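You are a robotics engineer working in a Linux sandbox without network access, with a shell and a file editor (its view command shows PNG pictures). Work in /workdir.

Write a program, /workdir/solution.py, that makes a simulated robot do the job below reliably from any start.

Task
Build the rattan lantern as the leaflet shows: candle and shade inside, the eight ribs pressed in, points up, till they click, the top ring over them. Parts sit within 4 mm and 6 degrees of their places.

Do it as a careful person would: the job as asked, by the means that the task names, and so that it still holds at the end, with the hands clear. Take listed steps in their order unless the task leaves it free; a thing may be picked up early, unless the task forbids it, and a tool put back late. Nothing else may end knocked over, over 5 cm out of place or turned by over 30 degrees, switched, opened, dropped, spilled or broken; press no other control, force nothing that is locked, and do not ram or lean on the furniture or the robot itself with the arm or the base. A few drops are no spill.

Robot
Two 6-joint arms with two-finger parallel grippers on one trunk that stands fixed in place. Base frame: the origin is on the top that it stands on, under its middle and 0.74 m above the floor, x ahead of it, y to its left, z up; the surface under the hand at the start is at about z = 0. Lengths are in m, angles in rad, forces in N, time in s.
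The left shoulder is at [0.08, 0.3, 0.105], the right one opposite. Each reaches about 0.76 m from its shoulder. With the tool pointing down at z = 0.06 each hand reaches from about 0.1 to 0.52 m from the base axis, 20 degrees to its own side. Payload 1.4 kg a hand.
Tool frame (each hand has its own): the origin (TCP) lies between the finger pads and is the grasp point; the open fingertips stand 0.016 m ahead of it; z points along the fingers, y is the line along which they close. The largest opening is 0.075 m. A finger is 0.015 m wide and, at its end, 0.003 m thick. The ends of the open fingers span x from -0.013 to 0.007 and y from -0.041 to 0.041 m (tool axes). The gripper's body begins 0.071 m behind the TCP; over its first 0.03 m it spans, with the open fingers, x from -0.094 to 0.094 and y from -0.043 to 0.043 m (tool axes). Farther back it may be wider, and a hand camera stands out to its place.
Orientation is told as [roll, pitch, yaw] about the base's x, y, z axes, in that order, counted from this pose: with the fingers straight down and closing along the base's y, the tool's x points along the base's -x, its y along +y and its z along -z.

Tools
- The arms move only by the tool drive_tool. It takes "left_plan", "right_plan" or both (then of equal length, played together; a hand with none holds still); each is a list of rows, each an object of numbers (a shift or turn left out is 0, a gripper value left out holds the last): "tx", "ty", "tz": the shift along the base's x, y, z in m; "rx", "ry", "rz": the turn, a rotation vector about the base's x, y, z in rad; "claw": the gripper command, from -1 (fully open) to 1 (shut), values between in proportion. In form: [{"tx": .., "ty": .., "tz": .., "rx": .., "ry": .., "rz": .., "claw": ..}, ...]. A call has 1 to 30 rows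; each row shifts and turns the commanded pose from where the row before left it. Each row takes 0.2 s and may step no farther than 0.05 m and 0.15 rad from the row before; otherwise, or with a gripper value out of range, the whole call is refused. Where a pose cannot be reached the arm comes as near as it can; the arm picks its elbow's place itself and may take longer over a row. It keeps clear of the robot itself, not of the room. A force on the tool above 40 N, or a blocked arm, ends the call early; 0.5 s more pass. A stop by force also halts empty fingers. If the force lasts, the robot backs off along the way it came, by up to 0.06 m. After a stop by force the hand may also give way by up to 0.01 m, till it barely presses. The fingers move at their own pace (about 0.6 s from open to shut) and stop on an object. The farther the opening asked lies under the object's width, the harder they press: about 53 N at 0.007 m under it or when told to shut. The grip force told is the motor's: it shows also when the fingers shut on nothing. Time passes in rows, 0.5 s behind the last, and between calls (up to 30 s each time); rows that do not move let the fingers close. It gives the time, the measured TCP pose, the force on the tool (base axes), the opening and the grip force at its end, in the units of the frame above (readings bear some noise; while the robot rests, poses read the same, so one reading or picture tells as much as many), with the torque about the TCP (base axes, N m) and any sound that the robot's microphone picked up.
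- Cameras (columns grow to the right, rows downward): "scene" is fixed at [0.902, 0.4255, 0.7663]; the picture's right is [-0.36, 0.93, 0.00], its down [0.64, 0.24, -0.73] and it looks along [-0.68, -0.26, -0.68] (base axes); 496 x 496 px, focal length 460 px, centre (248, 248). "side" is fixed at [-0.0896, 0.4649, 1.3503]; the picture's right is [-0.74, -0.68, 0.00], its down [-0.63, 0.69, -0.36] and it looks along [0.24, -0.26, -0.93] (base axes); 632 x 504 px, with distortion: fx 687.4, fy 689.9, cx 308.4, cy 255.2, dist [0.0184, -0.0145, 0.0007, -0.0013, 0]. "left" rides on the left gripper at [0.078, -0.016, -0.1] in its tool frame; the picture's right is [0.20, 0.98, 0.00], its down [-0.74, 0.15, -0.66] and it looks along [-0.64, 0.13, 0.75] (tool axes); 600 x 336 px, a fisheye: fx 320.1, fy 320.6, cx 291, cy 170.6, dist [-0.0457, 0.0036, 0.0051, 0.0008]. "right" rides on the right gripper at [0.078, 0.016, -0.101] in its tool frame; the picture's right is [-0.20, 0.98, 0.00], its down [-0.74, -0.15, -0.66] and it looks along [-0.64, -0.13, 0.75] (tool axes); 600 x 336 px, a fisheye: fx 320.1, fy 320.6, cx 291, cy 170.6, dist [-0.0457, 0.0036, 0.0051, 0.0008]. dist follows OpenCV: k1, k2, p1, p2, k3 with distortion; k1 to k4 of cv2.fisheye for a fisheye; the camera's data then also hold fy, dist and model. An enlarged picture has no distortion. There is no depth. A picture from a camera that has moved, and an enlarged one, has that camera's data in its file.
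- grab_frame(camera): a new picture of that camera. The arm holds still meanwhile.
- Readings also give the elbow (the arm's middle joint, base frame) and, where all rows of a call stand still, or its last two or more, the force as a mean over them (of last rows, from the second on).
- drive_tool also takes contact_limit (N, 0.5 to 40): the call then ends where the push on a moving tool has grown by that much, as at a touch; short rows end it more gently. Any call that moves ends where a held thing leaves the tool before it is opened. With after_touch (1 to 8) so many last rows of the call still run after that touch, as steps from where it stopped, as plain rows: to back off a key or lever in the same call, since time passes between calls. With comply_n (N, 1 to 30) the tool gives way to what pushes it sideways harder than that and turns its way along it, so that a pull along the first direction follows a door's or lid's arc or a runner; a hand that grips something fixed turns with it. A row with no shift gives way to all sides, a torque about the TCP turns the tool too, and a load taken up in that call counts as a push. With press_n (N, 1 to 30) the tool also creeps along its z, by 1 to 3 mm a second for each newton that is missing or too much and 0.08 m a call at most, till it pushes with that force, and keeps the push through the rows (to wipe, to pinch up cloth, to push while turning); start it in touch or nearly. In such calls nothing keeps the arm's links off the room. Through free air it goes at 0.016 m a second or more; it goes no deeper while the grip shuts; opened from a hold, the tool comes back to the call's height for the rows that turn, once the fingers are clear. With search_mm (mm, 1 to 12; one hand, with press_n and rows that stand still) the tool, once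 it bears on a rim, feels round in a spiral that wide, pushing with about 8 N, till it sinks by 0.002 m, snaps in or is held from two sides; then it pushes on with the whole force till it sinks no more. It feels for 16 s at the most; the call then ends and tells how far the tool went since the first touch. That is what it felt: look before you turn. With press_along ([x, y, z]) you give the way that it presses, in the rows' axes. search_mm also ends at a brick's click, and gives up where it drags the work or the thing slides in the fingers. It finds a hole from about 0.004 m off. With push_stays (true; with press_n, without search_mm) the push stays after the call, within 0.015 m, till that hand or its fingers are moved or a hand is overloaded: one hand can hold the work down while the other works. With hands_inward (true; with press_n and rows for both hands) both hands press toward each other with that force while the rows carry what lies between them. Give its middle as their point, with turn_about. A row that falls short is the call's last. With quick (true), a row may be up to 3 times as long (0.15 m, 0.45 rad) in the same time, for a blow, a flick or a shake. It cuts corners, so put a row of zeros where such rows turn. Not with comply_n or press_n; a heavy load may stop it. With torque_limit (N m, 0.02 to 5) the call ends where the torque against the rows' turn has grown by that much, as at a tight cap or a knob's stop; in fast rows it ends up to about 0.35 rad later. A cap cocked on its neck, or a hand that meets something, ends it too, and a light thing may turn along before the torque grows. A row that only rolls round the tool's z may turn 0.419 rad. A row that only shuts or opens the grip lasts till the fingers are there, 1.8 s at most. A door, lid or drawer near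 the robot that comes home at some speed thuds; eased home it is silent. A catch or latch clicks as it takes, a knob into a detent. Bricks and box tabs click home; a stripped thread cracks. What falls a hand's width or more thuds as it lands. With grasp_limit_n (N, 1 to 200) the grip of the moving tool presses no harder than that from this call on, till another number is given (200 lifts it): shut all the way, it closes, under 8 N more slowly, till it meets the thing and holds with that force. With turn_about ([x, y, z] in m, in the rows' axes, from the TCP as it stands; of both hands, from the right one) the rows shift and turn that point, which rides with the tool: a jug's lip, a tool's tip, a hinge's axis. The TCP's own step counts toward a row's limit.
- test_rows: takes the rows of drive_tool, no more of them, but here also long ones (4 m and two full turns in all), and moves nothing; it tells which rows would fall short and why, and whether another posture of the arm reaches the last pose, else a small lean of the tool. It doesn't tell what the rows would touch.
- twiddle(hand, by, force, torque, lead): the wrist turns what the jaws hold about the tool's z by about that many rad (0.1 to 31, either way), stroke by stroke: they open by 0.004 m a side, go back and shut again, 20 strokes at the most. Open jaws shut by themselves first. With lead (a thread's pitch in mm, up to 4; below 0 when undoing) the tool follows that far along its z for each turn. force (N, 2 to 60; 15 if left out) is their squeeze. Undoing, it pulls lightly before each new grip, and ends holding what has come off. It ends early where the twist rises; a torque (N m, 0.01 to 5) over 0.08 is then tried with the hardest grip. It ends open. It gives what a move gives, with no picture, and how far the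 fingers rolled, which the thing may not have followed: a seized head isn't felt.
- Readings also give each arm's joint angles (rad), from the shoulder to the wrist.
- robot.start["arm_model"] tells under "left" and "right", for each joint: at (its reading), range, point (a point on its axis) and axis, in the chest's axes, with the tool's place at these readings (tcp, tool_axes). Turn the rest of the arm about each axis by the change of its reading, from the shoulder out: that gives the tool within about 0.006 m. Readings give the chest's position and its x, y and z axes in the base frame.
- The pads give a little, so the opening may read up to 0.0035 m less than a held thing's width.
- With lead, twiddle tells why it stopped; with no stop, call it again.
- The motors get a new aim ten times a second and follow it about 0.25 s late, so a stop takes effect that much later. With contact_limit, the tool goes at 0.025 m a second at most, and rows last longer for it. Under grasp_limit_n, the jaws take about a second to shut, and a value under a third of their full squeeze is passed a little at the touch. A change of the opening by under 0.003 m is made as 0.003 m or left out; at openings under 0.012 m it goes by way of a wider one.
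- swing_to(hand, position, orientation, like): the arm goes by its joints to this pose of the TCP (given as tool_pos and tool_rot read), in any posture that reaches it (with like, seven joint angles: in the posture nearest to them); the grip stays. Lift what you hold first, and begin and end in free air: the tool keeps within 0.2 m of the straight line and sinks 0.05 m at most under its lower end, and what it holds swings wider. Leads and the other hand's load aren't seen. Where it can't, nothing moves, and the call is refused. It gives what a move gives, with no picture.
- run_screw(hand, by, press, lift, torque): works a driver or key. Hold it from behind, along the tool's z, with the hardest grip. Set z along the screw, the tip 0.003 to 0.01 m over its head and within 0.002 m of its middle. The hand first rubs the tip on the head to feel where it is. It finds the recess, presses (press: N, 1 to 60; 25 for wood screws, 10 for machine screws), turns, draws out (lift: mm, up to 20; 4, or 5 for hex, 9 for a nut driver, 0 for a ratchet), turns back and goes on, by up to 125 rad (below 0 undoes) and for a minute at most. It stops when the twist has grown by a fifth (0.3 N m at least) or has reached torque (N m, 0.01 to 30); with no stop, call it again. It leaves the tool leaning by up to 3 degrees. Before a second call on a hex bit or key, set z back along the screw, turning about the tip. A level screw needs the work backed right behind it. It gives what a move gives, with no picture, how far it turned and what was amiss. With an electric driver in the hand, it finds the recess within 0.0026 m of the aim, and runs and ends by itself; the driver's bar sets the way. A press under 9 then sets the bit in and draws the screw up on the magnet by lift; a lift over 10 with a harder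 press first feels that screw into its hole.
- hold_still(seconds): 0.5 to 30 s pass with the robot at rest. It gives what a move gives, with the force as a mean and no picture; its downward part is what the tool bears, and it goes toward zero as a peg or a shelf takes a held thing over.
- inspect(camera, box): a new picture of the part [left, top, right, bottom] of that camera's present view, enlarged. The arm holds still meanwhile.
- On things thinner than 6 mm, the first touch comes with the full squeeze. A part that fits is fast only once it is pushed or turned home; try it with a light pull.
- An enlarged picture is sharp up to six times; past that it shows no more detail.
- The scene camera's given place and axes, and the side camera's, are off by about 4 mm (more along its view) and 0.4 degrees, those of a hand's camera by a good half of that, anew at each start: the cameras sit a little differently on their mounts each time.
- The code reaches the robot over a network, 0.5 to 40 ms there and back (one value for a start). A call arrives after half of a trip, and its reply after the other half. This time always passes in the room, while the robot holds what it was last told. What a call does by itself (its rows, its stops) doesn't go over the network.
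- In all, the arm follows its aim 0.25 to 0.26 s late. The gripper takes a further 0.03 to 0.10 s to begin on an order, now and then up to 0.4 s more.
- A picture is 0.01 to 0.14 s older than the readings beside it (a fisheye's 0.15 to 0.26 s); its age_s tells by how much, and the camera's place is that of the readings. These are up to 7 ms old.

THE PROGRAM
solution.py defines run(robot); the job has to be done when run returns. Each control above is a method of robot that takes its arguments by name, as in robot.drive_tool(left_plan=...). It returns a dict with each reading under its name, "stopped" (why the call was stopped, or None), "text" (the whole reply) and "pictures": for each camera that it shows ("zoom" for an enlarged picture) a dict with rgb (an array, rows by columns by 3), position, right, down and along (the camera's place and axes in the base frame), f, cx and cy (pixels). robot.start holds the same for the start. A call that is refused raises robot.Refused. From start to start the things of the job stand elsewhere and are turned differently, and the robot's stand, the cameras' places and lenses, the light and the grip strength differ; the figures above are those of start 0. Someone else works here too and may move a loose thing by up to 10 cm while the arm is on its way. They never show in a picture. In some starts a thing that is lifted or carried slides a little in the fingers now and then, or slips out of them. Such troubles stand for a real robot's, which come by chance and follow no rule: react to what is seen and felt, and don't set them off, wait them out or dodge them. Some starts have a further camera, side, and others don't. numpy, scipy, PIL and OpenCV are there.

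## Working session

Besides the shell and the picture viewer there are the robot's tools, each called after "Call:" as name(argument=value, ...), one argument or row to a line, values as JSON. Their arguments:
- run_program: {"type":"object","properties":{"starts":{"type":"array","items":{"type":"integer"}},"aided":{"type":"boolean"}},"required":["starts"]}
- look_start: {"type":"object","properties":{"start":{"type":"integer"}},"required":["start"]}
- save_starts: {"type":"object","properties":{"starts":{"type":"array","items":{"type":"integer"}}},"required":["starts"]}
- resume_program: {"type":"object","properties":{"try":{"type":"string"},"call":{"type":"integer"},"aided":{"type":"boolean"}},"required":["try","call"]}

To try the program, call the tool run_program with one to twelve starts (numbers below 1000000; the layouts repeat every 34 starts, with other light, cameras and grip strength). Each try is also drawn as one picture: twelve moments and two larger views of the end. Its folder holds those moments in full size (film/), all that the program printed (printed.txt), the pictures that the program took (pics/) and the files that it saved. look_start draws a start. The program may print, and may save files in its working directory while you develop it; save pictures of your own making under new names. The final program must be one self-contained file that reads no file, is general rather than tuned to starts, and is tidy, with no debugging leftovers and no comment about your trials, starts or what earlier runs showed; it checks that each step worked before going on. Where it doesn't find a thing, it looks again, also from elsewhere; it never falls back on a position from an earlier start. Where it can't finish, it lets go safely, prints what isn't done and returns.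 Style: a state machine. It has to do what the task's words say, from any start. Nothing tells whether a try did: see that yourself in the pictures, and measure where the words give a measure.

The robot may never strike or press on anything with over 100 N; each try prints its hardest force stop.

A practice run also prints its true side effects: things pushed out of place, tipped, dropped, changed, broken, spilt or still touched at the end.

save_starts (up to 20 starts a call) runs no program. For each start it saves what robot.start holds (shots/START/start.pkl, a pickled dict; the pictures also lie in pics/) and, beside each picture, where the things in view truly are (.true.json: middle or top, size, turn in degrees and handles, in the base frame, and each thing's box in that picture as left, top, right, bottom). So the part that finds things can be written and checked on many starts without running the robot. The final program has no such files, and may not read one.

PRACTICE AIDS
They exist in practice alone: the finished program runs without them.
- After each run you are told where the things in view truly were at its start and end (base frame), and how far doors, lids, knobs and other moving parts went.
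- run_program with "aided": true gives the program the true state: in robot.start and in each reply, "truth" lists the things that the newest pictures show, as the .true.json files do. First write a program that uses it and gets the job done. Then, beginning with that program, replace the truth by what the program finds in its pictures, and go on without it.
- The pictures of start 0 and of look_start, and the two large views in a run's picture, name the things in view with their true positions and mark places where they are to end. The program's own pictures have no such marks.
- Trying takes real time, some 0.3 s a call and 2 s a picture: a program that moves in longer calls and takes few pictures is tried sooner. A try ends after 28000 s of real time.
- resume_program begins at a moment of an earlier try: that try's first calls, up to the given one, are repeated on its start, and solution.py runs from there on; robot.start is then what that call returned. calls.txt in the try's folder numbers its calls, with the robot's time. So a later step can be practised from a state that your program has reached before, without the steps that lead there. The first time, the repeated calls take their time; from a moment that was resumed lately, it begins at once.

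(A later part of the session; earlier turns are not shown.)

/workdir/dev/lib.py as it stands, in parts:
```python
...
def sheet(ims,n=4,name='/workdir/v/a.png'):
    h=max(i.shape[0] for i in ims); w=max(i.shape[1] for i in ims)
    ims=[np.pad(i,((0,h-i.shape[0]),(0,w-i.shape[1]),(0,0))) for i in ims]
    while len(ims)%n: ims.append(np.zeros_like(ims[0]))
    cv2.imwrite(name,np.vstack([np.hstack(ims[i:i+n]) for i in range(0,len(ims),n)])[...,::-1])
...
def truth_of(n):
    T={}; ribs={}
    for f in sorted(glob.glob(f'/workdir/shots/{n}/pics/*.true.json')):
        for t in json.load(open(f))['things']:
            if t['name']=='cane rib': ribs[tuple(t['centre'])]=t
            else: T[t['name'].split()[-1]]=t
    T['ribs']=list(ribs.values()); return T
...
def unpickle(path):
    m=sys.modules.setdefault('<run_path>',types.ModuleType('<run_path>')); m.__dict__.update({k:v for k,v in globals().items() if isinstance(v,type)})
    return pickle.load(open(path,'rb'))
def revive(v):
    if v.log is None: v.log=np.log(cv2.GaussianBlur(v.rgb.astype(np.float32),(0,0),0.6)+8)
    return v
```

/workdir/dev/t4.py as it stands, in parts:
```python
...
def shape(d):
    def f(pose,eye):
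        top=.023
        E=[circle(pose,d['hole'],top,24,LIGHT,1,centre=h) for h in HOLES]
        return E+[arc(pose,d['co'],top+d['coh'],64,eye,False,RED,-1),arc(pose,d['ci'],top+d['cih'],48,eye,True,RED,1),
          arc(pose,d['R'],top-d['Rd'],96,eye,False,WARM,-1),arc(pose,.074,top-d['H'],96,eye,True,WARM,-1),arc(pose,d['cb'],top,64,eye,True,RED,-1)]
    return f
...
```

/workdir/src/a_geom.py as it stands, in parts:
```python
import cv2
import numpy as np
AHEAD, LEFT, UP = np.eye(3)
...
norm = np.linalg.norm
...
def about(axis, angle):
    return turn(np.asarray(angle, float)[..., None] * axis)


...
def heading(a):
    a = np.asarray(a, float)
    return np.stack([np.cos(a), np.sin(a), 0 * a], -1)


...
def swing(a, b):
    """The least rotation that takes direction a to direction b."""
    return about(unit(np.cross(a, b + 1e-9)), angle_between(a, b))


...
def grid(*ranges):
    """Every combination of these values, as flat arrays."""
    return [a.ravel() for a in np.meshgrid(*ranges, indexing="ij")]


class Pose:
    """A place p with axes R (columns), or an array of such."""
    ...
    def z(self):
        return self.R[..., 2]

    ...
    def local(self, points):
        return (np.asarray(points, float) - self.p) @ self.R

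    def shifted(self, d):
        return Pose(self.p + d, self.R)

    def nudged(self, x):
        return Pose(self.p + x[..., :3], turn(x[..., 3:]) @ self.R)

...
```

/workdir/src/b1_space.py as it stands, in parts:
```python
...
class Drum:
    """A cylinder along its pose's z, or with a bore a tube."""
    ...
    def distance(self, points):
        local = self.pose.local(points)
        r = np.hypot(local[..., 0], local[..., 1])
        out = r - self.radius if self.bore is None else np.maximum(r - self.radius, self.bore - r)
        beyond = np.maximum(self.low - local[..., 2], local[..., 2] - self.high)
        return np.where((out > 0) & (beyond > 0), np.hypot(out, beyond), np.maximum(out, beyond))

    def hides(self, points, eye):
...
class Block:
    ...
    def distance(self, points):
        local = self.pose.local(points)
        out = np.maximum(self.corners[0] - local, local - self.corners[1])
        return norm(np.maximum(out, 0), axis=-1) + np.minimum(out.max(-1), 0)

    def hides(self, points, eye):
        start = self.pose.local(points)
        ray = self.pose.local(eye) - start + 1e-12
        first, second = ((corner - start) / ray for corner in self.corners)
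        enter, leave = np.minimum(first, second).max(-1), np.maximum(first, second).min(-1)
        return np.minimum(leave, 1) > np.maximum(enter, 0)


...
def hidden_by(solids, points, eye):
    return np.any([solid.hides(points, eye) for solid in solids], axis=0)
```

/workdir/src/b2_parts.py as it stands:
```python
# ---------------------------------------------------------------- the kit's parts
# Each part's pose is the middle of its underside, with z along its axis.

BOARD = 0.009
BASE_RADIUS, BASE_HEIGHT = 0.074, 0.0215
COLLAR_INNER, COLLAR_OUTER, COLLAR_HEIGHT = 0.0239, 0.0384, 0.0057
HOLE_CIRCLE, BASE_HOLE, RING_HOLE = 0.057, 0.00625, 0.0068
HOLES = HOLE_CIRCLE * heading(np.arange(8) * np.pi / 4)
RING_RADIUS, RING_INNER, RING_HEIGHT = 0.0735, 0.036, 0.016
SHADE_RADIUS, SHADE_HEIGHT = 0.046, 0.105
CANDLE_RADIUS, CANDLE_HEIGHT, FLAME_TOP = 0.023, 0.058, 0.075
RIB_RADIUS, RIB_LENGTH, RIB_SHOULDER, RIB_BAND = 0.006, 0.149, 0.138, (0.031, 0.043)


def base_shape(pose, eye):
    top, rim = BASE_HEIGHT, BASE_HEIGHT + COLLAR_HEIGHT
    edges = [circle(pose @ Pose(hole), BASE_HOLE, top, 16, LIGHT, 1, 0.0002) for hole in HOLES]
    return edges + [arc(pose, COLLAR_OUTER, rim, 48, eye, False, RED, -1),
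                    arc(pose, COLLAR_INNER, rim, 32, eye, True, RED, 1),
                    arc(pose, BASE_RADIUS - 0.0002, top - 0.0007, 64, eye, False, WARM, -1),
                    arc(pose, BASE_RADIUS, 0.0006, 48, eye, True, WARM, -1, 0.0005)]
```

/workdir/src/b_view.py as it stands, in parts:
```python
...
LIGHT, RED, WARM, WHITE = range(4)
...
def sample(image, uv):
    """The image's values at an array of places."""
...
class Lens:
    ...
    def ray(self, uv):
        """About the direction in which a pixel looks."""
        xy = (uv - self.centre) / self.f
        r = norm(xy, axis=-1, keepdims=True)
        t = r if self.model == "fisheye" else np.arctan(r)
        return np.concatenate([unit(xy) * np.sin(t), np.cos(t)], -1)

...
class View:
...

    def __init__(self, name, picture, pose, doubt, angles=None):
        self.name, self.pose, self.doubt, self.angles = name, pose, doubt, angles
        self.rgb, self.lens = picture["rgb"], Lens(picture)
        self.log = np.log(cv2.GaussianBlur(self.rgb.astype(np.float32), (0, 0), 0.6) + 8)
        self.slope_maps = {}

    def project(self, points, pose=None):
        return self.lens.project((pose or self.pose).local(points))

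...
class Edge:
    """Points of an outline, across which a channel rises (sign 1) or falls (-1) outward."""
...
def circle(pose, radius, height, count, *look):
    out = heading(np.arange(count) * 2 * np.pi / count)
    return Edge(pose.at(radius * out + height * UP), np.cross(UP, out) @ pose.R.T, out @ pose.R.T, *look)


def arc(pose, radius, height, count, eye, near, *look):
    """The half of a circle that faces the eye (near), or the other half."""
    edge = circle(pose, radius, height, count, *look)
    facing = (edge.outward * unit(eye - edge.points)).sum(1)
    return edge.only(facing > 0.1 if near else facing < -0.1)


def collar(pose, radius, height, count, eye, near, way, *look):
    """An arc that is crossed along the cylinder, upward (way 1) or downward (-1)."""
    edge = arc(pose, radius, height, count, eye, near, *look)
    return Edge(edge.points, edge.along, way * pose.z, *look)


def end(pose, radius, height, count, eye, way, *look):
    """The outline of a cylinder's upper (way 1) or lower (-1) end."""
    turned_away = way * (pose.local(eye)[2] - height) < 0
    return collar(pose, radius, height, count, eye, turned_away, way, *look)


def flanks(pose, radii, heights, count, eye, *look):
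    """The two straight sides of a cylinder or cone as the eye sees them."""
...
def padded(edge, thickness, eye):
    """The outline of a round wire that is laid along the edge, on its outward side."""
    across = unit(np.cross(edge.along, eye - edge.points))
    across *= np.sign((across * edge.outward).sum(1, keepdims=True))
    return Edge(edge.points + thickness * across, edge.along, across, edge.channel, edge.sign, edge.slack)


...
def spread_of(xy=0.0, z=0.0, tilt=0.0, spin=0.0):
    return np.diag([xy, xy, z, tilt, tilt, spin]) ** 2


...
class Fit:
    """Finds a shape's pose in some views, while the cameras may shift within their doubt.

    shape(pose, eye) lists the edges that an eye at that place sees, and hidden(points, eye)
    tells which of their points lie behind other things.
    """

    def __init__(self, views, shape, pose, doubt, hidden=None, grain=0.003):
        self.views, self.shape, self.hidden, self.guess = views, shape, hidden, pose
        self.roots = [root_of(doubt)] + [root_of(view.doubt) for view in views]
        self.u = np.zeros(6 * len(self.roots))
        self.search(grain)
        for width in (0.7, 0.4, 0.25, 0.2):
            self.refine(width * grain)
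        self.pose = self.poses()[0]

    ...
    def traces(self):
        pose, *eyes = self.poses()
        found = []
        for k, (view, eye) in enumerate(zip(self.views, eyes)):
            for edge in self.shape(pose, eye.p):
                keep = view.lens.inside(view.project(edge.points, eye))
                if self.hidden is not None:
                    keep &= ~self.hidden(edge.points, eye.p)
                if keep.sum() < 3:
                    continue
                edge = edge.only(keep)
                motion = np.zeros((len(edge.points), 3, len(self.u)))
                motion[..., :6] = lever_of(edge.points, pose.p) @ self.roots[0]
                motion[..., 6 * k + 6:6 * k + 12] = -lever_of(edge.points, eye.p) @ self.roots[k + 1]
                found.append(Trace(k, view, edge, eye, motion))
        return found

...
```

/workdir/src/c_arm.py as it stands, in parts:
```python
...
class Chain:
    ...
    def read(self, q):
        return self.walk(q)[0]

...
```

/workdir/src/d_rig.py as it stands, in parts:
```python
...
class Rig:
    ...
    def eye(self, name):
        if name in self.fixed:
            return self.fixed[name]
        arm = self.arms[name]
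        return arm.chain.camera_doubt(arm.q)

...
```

View /workdir/v/a.png

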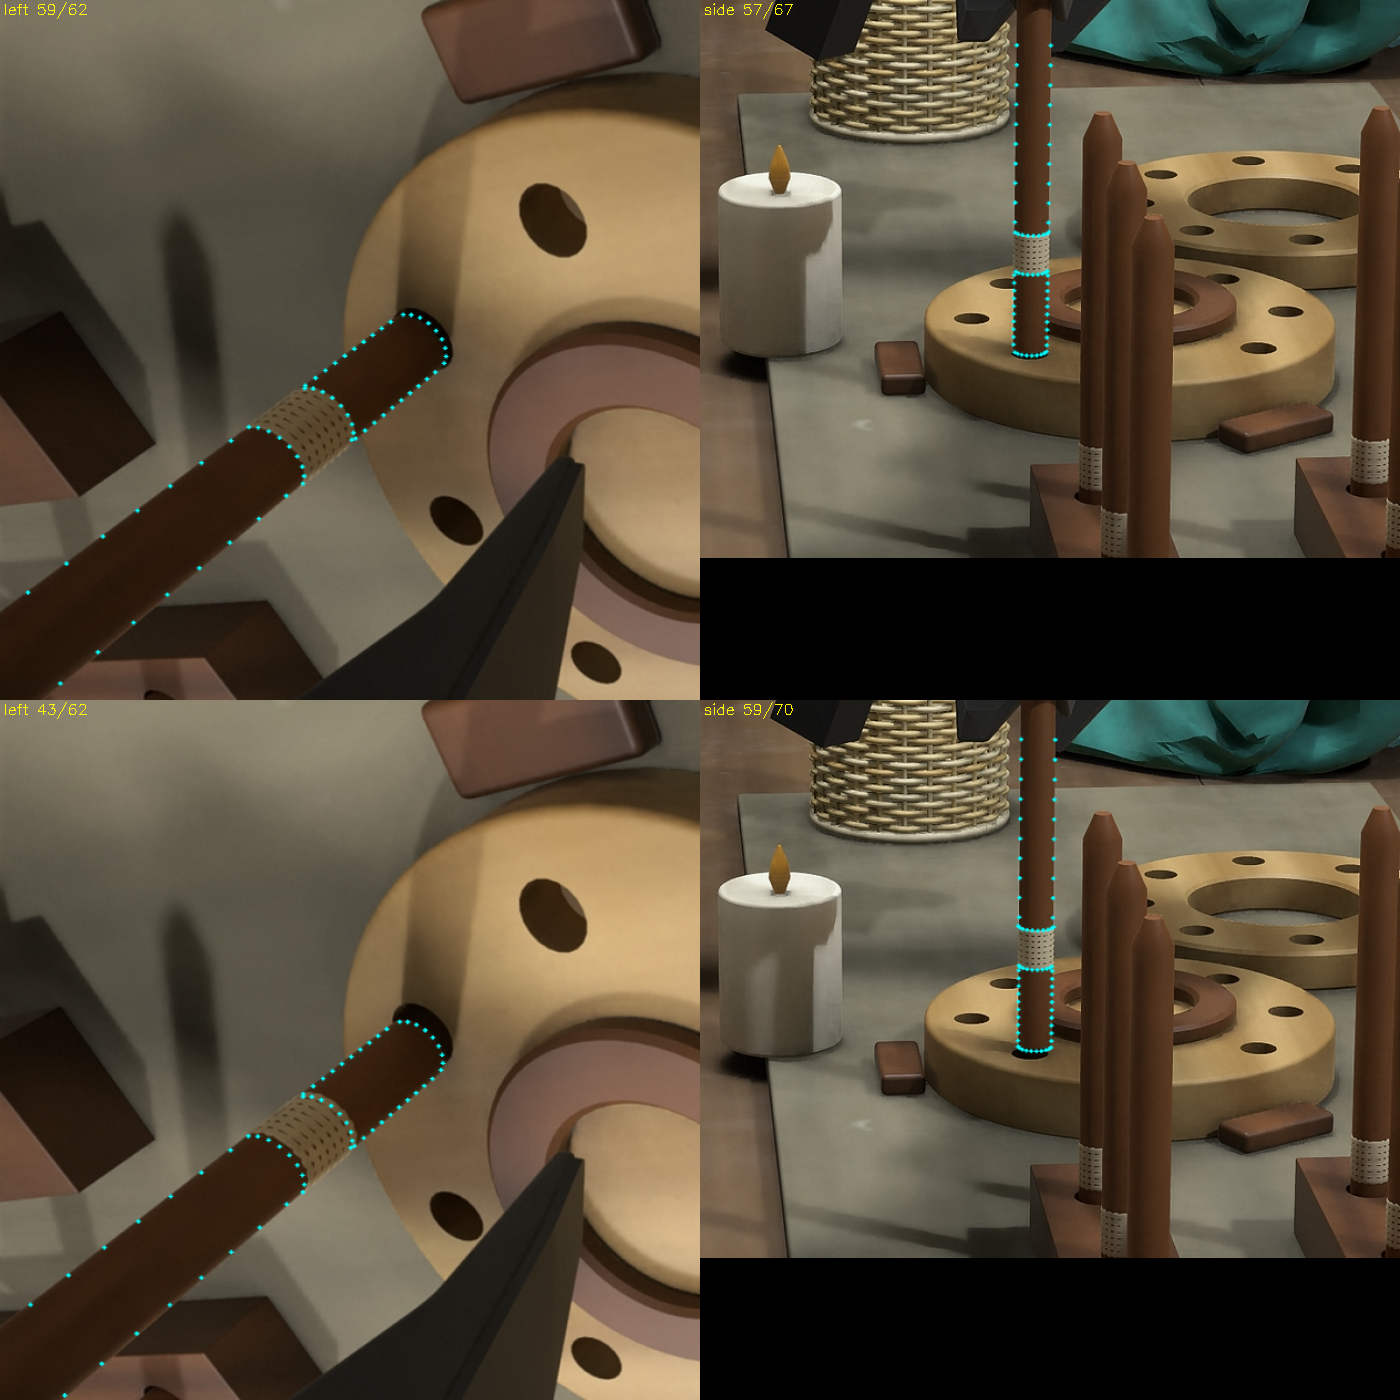

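```bash
cd /workdir; rm src/b2_parts.py; cat > src/b_wkit.py <<'E'
# ---------------------------------------------------------------- the kit
# A part's pose is the middle of its underside, with z along its axis.

BOARD = 0.009
BASE_RADIUS, BASE_HEIGHT, BASE_HOLE, HOLE_DEPTH = 0.074, 0.0215, 0.00625, 0.013
COLLAR_INNER, COLLAR_OUTER, COLLAR_HEIGHT = 0.0239, 0.0384, 0.0057
HOLES = 0.057 * heading(np.arange(8) * np.pi / 4)
CANDLE_RADIUS, CANDLE_HEIGHT, FLAME_TOP = 0.023, 0.058, 0.075
SHADE_RIM, SHADE_WIRE, SHADE_HEIGHT = 0.043, 0.0025, 0.105
RIB_RADIUS, RIB_LENGTH, RIB_SHOULDER, RIB_POINT = 0.00585, 0.149, 0.14, 0.0027
RIB_BAND = (0.0295, 0.0437)
RING_RADIUS, RING_BORE, RING_HEIGHT, RING_HOLE = 0.074, 0.036, 0.016, 0.0067


def base_shape(pose, eye):
    top, rim = BASE_HEIGHT, BASE_HEIGHT + COLLAR_HEIGHT
    return [*(circle(pose @ Pose(hole), BASE_HOLE, top, 16, LIGHT, 1, 0.0002) for hole in HOLES),
            arc(pose, COLLAR_OUTER, rim, 48, eye, False, RED, -1),
            arc(pose, COLLAR_INNER, rim, 32, eye, True, RED, 1),
            arc(pose, BASE_RADIUS - 0.0002, top - 0.0007, 64, eye, False, WARM, -1),
            arc(pose, BASE_RADIUS, 0.0006, 48, eye, True, WARM, -1, 0.0005)]


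def candle_shape(pose, eye):
    bevel = 0.0015
    top = end(pose, CANDLE_RADIUS - bevel, CANDLE_HEIGHT - bevel, 36, eye, 1, WHITE, -1)
    flame = flanks(pose, (0.0034, 0.001), (FLAME_TOP - 0.009, FLAME_TOP - 0.002), 5, eye, WHITE, 1)
    return [padded(top, bevel, eye), end(pose, CANDLE_RADIUS - 0.0003, 0, 36, eye, -1, WHITE, -1),
            *flanks(pose, CANDLE_RADIUS, (0.004, CANDLE_HEIGHT - 0.006), 12, eye, WHITE, -1),
            *(flame if pose.local(eye)[2] > 0 else [])]


def shade_shape(pose, eye):
    way = 1 if pose.local(eye)[2] > SHADE_HEIGHT / 2 else -1
    near, far = (SHADE_WIRE, SHADE_HEIGHT - SHADE_WIRE)[::-way]
    outer = circle(pose, SHADE_RIM, near, 40, LIGHT, -1)
    inner = Edge(outer.points, outer.along, -outer.outward, LIGHT, -1)
    rims = outer, inner, end(pose, SHADE_RIM, far, 40, eye, -way, LIGHT, -1, 0.0008)
    weave = SHADE_RIM + SHADE_WIRE - 0.0003, (0.01, SHADE_HEIGHT - 0.01)
    return [*(padded(rim, SHADE_WIRE, eye) for rim in rims), *flanks(pose, *weave, 14, eye, WARM, -1, 0.0006)]


def rib_shape(pose, eye):
    low, high = RIB_BAND
    edges = [collar(pose, RIB_RADIUS, low, 16, eye, True, 1, RED, -1, 0.0005),
             collar(pose, RIB_RADIUS + 0.0003, high, 16, eye, True, 1, RED, 1, 0.0005),
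             end(pose, RIB_RADIUS, 0, 16, eye, -1, RED, -1, 0.0005),
             end(pose, RIB_POINT, RIB_LENGTH, 12, eye, 1, RED, -1)]
    for stretch in (0.002, low - 0.002), (high + 0.003, 0.09), (0.094, RIB_SHOULDER - 0.002):
        edges += flanks(pose, RIB_RADIUS, stretch, 9, eye, RED, -1)
    return edges + flanks(pose, (RIB_RADIUS, RIB_POINT), (RIB_SHOULDER, RIB_LENGTH), 4, eye, RED, -1)


def ring_shape(pose, eye):
    if pose.local(eye)[2] < RING_HEIGHT / 2:
        pose = pose @ Pose(RING_HEIGHT * UP, about(AHEAD, np.pi))
    low, high = 0.0012, RING_HEIGHT - 0.0012
    return [*(circle(pose @ Pose(hole), RING_HOLE, RING_HEIGHT, 12, LIGHT, 1, 0.0002) for hole in HOLES),
            arc(pose, RING_RADIUS, high, 64, eye, False, WARM, -1),
            arc(pose, RING_RADIUS, low, 48, eye, True, WARM, -1),
            arc(pose, RING_BORE, high, 40, eye, True, WARM, 1),
            arc(pose, RING_BORE, low, 40, eye, False, WARM, 1)]


class Kind:
    """What a sort of part looks like.

    tint bounds its colour against the board's: log red over green, green over blue, and green.
    """

    def __init__(self, name, shape, radius, height, bore, tint):
        self.name, self.shape, self.tint = name, shape, np.array(tint, np.float32).T
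        self.radius, self.height, self.bore = radius, height, bore

    def solid(self, pose, margin=0.0):
        bore = self.bore and self.bore - margin
        return Drum(pose, self.radius + margin, -margin, self.height + margin, bore)

    def middle(self, pose):
        return pose.at(self.height / 2 * UP)


WOOD = [(0.02, 0.24), (0.07, 0.6), (-0.5, 9)]
BASE = Kind("base", base_shape, BASE_RADIUS, BASE_HEIGHT, None, WOOD)
CANDLE = Kind("candle", candle_shape, CANDLE_RADIUS, CANDLE_HEIGHT, None, [(-0.14, 0.05), (-0.22, -0.02), (-0.4, 9)])
SHADE = Kind("shade", shade_shape, SHADE_RIM + SHADE_WIRE, SHADE_HEIGHT, SHADE_RIM - SHADE_WIRE, [(-0.06, 0.15), (0.07, 0.6), (-9, 9)])
RIB = Kind("rib", rib_shape, RIB_RADIUS, RIB_LENGTH, None, [(0.22, 9), (0.12, 9), (-9, 0.2)])
RING = Kind("ring", ring_shape, RING_RADIUS, RING_HEIGHT, RING_BORE, WOOD)


E
cat > src/b_xfind.py <<'E'
# ---------------------------------------------------------------- finding parts

class Volume:
    """The space over the table in cells, each telling how much like a kind it looks in the views."""

    CELL, CORNER, SIZE = 0.004, np.array([-0.02, -0.736, 0.0]), np.array([176, 368, 44])

    def __init__(self, views, kind, board):
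        total, count = np.zeros((2, *self.SIZE[::-1]), np.float32)
        y, x = np.mgrid[2:self.SIZE[1]:4, 2:self.SIZE[0]:4]
        for view in views:
            tint = view.tint - self.board_tint([v for v in views if v.name == view.name], board)
            inside = np.minimum(tint - kind.tint[0], kind.tint[1] - tint) / [0.06, 0.06, 0.3]
            likeness = np.clip(inside + 0.5, 0, 1).prod(-1)
            image = np.dstack([likeness * view.clear, view.clear]).astype(np.float32)
            for level in range(self.SIZE[2]):
                coarse = self.CORNER + self.CELL * np.dstack([x, y, 0 * x + level + 0.5])
                uv = cv2.resize(view.project(coarse).astype(np.float32), None, fx=4, fy=4)
                seen = cv2.remap(image, uv, None, cv2.INTER_LINEAR)
                total[level] += seen[..., 0]
                count[level] += seen[..., 1]
        self.kind, self.cells = kind, np.pad((total / (count + 0.7)).T, 1)

    @staticmethod
    def board_tint(views, board):
        tints = []
        for view in views:
            uv = view.project(board)
            uv = uv[view.lens.inside(uv)]
            tints.append(sample(view.tint, uv)[sample(view.clear, uv) > 0.5])
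        tints = np.vstack(tints)
        return np.median(tints if len(tints) > 20 else views[0].tint.reshape(-1, 3), axis=0)

    def at(self, points):
        index = np.clip(((points - self.CORNER) / self.CELL + 1).astype(int), 0, self.SIZE + 1)
        return self.cells[index[..., 0], index[..., 1], index[..., 2]]

    def candidates(self, taken, level=False):
        """Poses in which the kind's body fills likely cells and stands out, the best first."""
        kind, random = self.kind, np.random.default_rng(0)
        middle, reach = kind.height / 2 * UP, np.array([kind.radius, kind.radius, kind.height / 2]) + 0.012
        points = random.uniform(-reach, reach, (6000, 3))
        depth = kind.solid(Pose(-middle)).distance(points)
        body, halo = points[depth < -0.001][:64], points[(depth > 0.005) & (depth < 0.012)][:64]

        def merit(poses):
            low = poses.at(body)[..., 2].min(-1)
            return (self.at(poses.at(body)).mean(-1) - self.at(poses.at(halo)).mean(-1)
                    - 5 * np.maximum(low - 0.05, 0))

        cells = np.argwhere(self.cells > 0.3)
        places = self.CORNER + self.CELL * (cells - 0.5)
        weights = self.cells[tuple(cells.T)].astype(float) ** 4
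        for solid in taken:
            weights *= solid.distance(places) > 0.004
        if weights.sum() == 0:
            return []
        count = 30000
        tilts = random.choice([0, np.pi / 2, 1], count, p=[0.5, 0.35, 0.15])
        tilts = (tilts + random.normal(0, np.where(tilts == 1, 0.4, 0.08))) * (not level)
        axes = Pose(np.zeros(3), about(heading(random.uniform(0, 2 * np.pi, count)), tilts))
        poses = (axes @ Pose(-random.choice(body, count))).shifted(random.choice(places, count, p=weights / weights.sum()))
        for kept, step, rounds in (1500, 0.005, 12), (300, 0.003, 20), (60, 0.002, 20):
            merits = merit(poses)
            best = spaced(poses.p, merits, 4 * step)[:kept]
            p, R, merits = poses.p[best], poses.R[best], merits[best]
            for _ in range(rounds):
                jitter = random.normal(0, step, (len(p), 6)) * np.r_[[1] * 3, [(not level) / reach.max()] * 3]
                jitter[:, :3] += random.normal(0, 2 * step, (len(p), 1)) * R[..., 2]
                tried = Pose(p, R).nudged(jitter * random.random((len(p), 1)))
                scores = merit(tried)
                better = scores > merits
                p[better], R[better], merits[better] = tried.p[better], tried.R[better], scores[better]
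            poses = Pose(p, R)
        found = []
        for k in np.argsort(-merits):
            others = taken + [kind.solid(pose) for pose, _ in found]
            overlap = np.mean(np.any([np.zeros(len(body))] + [s.distance(poses[k].at(body)) < 0.004 for s in others], axis=0))
            if overlap < 0.3 and merits[k] > 0.08:
                axis = poses[k].z * np.sign(poses[k].z[2])
                found.append((Pose(poses[k].p - kind.height / 2 * axis, swing(UP, axis)), merits[k]))
        return found


def spaced(places, merits, spacing):
    """The best entry of each box of this size, the best first."""
    order = np.argsort(-merits)
    first = np.unique(np.floor(places[order] / spacing) @ [1, 1e3, 1e6], return_index=True)[1]
    return order[np.sort(first)]


E
python3 - <<'E'
s=open('/workdir/src/b_view.py').read()
s=s.replace('''    def __init__(self, name, picture, pose, doubt, angles=None):
        self.name, self.pose, self.doubt, self.angles = name, pose, doubt, angles
''','''    def __init__(self, name, picture, pose, doubt, angles=None, arms=()):
        self.name, self.pose, self.doubt, self.angles, self.arms = name, pose, doubt, angles, list(arms)
''')
s=s.replace('''    def project(self, points, pose=None):''','''    @cached_property
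    def tint(self):
        return self.log @ np.array([[1, 0, 0], [-1, 1, 1], [0, -1, 0]], np.float32)

    @cached_property
    def clear(self):
        """1 for the pixels that no arm covers, else 0."""
        width, height = self.lens.size
        uv = np.dstack(np.meshgrid(np.linspace(0, width, 120), np.linspace(0, height, 90)))
        ends = self.pose.at(self.lens.ray(uv) * 1.5)
        clear = ~hidden_by(self.arms, ends, self.pose.p)
        return cv2.resize(clear.astype(np.float32), (width, height))

    def project(self, points, pose=None):''')
s=s.replace('''                if self.hidden is not None:
                    keep &= ~self.hidden(edge.points, eye.p)
''','''                keep &= ~hidden_by(view.arms + self.solids, edge.points, eye.p)
''').replace('''hidden=None, grain=0.003):
        self.views, self.shape, self.hidden, self.guess = views, shape, hidden, pose''','''solids=(), grain=0.003):
        self.views, self.shape, self.solids, self.guess = views, shape, list(solids), pose''').replace('''sees, and hidden(points, eye)
    tells which of their points lie behind other things.''','''sees; the arms and the
    solids may hide some of them.''')
open('/workdir/src/b_view.py','w').write(s)
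s=open('/workdir/src/a_geom.py').read()
s=s.replace('import cv2','from functools import cached_property\n\nimport cv2')
open('/workdir/src/a_geom.py','w').write(s)
s=open('/workdir/src/b1_space.py').read()
s=s.replace('''    return np.any([solid.hides(points, eye) for solid in solids], axis=0)''','''    hidden = np.zeros((points - eye).shape[:-1], bool)
    for solid in solids:
        hidden |= solid.hides(points, eye)
    return hidden''')
open('/workdir/src/b1_space.py','w').write(s)
E
cat > dev/t6.py <<'E'
exec(open('/workdir/dev/lib.py').read())
D,n=unpickle('/workdir/runs/015_start29/data.pkl')
vs=[revive(v) for v in D['survey']]; B=D['B']; T=truth_of(29)
board=B.p+np.c_[tuple(grid(np.linspace(-.1,.14,12),np.linspace(-.38,.38,30),[0]))]
for kind in (CANDLE,SHADE,RING,RIB):
    t=time.time(); V=Volume(vs,kind,board); t1=time.time(); C=V.candidates([BASE.solid(B)]); print(kind.name,t1-t,time.time()-t1)
    tr=np.array([r['centre'] for r in T['ribs']] if kind is RIB else [T[kind.name]['centre']])
    for pose,m in C[:11 if kind is RIB else 4]:
        t=time.time()
        F=Fit(vs,kind.shape,pose,spread_of(.004,.004,.08,.3 if kind is RING else 0))
        e=lambda p: (lambda d:d[norm(d,axis=1).argmin()]*1e3)(kind.middle(p)-tr)
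        print(f'  {m:.2f}',e(pose),f'{np.degrees(pose.tilt):.0f} -> {F.support:.2f} {F.seen.sum():.0f}',e(F.pose),f'{np.degrees(F.pose.tilt):.0f} t{time.time()-t:.1f}')
sheet([cv2.resize((v.rgb*(.4+.6*v.clear[...,None])).astype(np.uint8),(500,int(500*v.rgb.shape[0]/v.rgb.shape[1]))) for v in vs],3)
E
ls src; python3 dev/t6.py
```

```text
a_geom.py
b1_space.py
b_view.py
b_wkit.py
b_xfind.py
c_arm.py
d_rig.py
candle 1.003671407699585 0.9127013683319092
  0.41 [  7.27  -6.67 -12.35] 7 -> 0.75 164 [ 2.17 -0.72 -8.48] 14 t0.3
  0.41 [ 350.18 -429.82  -21.92] 89 -> 0.16 44 [ 363.39 -435.83  -15.52] 84 t0.3
  0.41 [ 500.51 -232.14   36.79] 64 -> 0.14 42 [ 505.43 -237.73   42.41] 60 t0.3
  0.40 [ 498.36 -142.07  -10.74] 8 -> 0.21 62 [ 499.47 -138.52  -11.04] 10 t0.3
shade 0.6752862930297852 0.7871861457824707
  0.29 [-2.42 -1.38 -4.64] 1 -> 0.70 285 [ 0.43  0.14 -0.12] 0 t0.4
  0.27 [200.69 -39.93 -69.88] 82 -> 0.16 87 [200.46 -46.35 -57.36] 77 t0.5
  0.25 [220.36 -60.58 -56.66] 85 -> 0.17 94 [218.24 -62.46 -76.37] 96 t0.4
  0.23 [ -0.77  19.41 -20.16] 6 -> 0.42 173 [ 0.43  6.9  -8.76] 8 t0.3
ring 0.7123322486877441 0.8970582485198975
  0.49 [12.11  6.12 -7.65] 1 -> 0.55 440 [ 1.19  0.57 -0.61] 0 t0.8
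  0.30 [216.39 180.83  -5.64] 5 -> 0.08 46 [216.65 181.97  -5.3 ] 11 t0.5
  0.29 [218.02 115.57  -6.2 ] 5 -> 0.11 63 [216.46 119.97   1.08] 16 t0.7
  0.28 [220.94  22.02  -7.99] 2 -> 0.07 47 [218.21  20.66 -11.83] 7 t0.6
rib 0.6944699287414551 0.6097302436828613
  0.47 [-24.44   4.78 -51.14] 89 -> 0.40 162 [-21.9    6.64 -54.79] 90 t0.5
  0.46 [ 6.81 -6.39  4.74] 3 -> 0.37 138 [ 5.15 -6.95 -4.43] 3 t0.5
  0.45 [-24.35 -19.23 -53.63] 67 -> 0.42 164 [-20.71 -25.24 -55.71] 66 t0.4
  0.44 [-0.95  1.36 16.81] 2 -> 0.44 183 [-0.18  1.36  2.7 ] 1 t0.6
  0.42 [ -6.51  -0.55 -76.11] 87 -> 0.41 169 [-10.84   6.42 -71.33] 87 t0.5
  0.42 [  0.74   0.12 -14.22] 1 -> 0.41 184 [-0.86 -0.36  0.24] 2 t0.5
  0.42 [-0.96  0.26 18.46] 1 -> 0.56 279 [ 0.24 -0.27  1.15] 0 t0.6
  0.42 [-0.66  0.02 14.09] 3 -> 0.49 209 [ 0.16 -1.09  0.99] 0 t0.5
  0.42 [-0.95 -0.4  15.25] 1 -> 0.47 210 [ 0.49 -0.09  0.16] 2 t0.6
  0.39 [ -2.72  -1.   -12.67] 2 -> 0.42 157 [-0.89 -0.67  0.4 ] 2 t0.6
  0.39 [-41.39 -27.45 -28.75] 58 -> 0.35 147 [ 40.2  -25.75 -26.56] 57 t0.5
```

View /workdir/v/a.png

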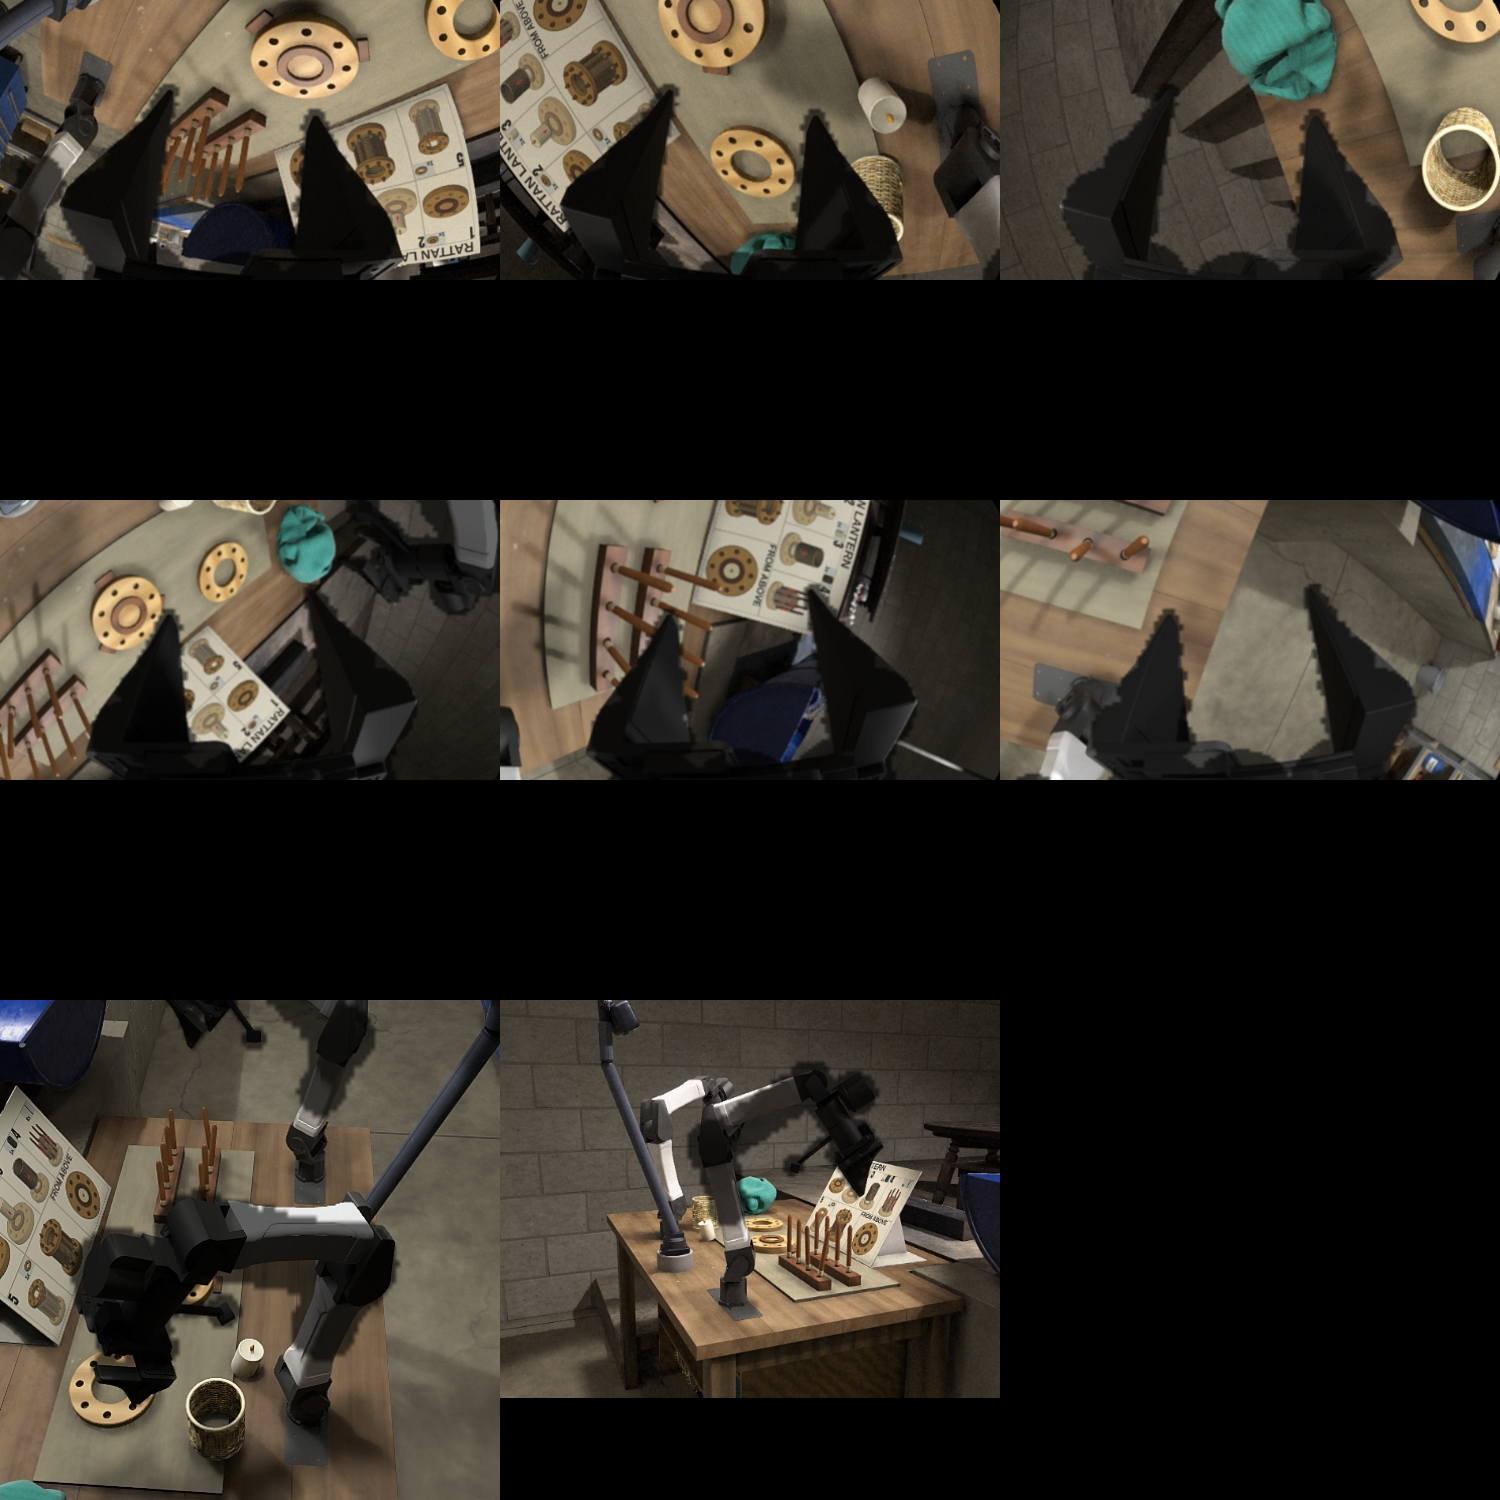

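```bash
cd /workdir; cat > dev/t7.py <<'E'
exec(open('/workdir/dev/lib.py').read())
D,n=unpickle('/workdir/runs/015_start29/data.pkl')
vs=[revive(v) for v in D['survey']]; B=D['B']
board=B.p+np.c_[tuple(grid(np.linspace(-.1,.14,12),np.linspace(-.38,.38,30),[0]))]
ims=[]
cl=[revive(v) for k,c,v in D['close'] if k=='rib']
for v in [vs[0],vs[3],vs[4],vs[6],cl[0],cl[2]]:
    tint=v.tint-Volume.board_tint([w for w in vs if w.name==v.name],board)
    L=[np.clip(np.minimum(tint-k.tint[0],k.tint[1]-tint)/[.06,.06,.3]+.5,0,1).prod(-1)*v.clear for k in (RIB,RING,CANDLE)]
    ab=np.clip(np.dstack([tint[...,0]*400+60,tint[...,1]*400+60,0*tint[...,2]]),0,255)
    for im in (v.rgb,np.dstack(L)*255,ab): ims.append(cv2.resize(im.astype(np.uint8),(500,int(500*im.shape[0]/im.shape[1])))[:300])
sheet(ims,3)
E
python3 dev/t7.py
```

```text
(no output)
```

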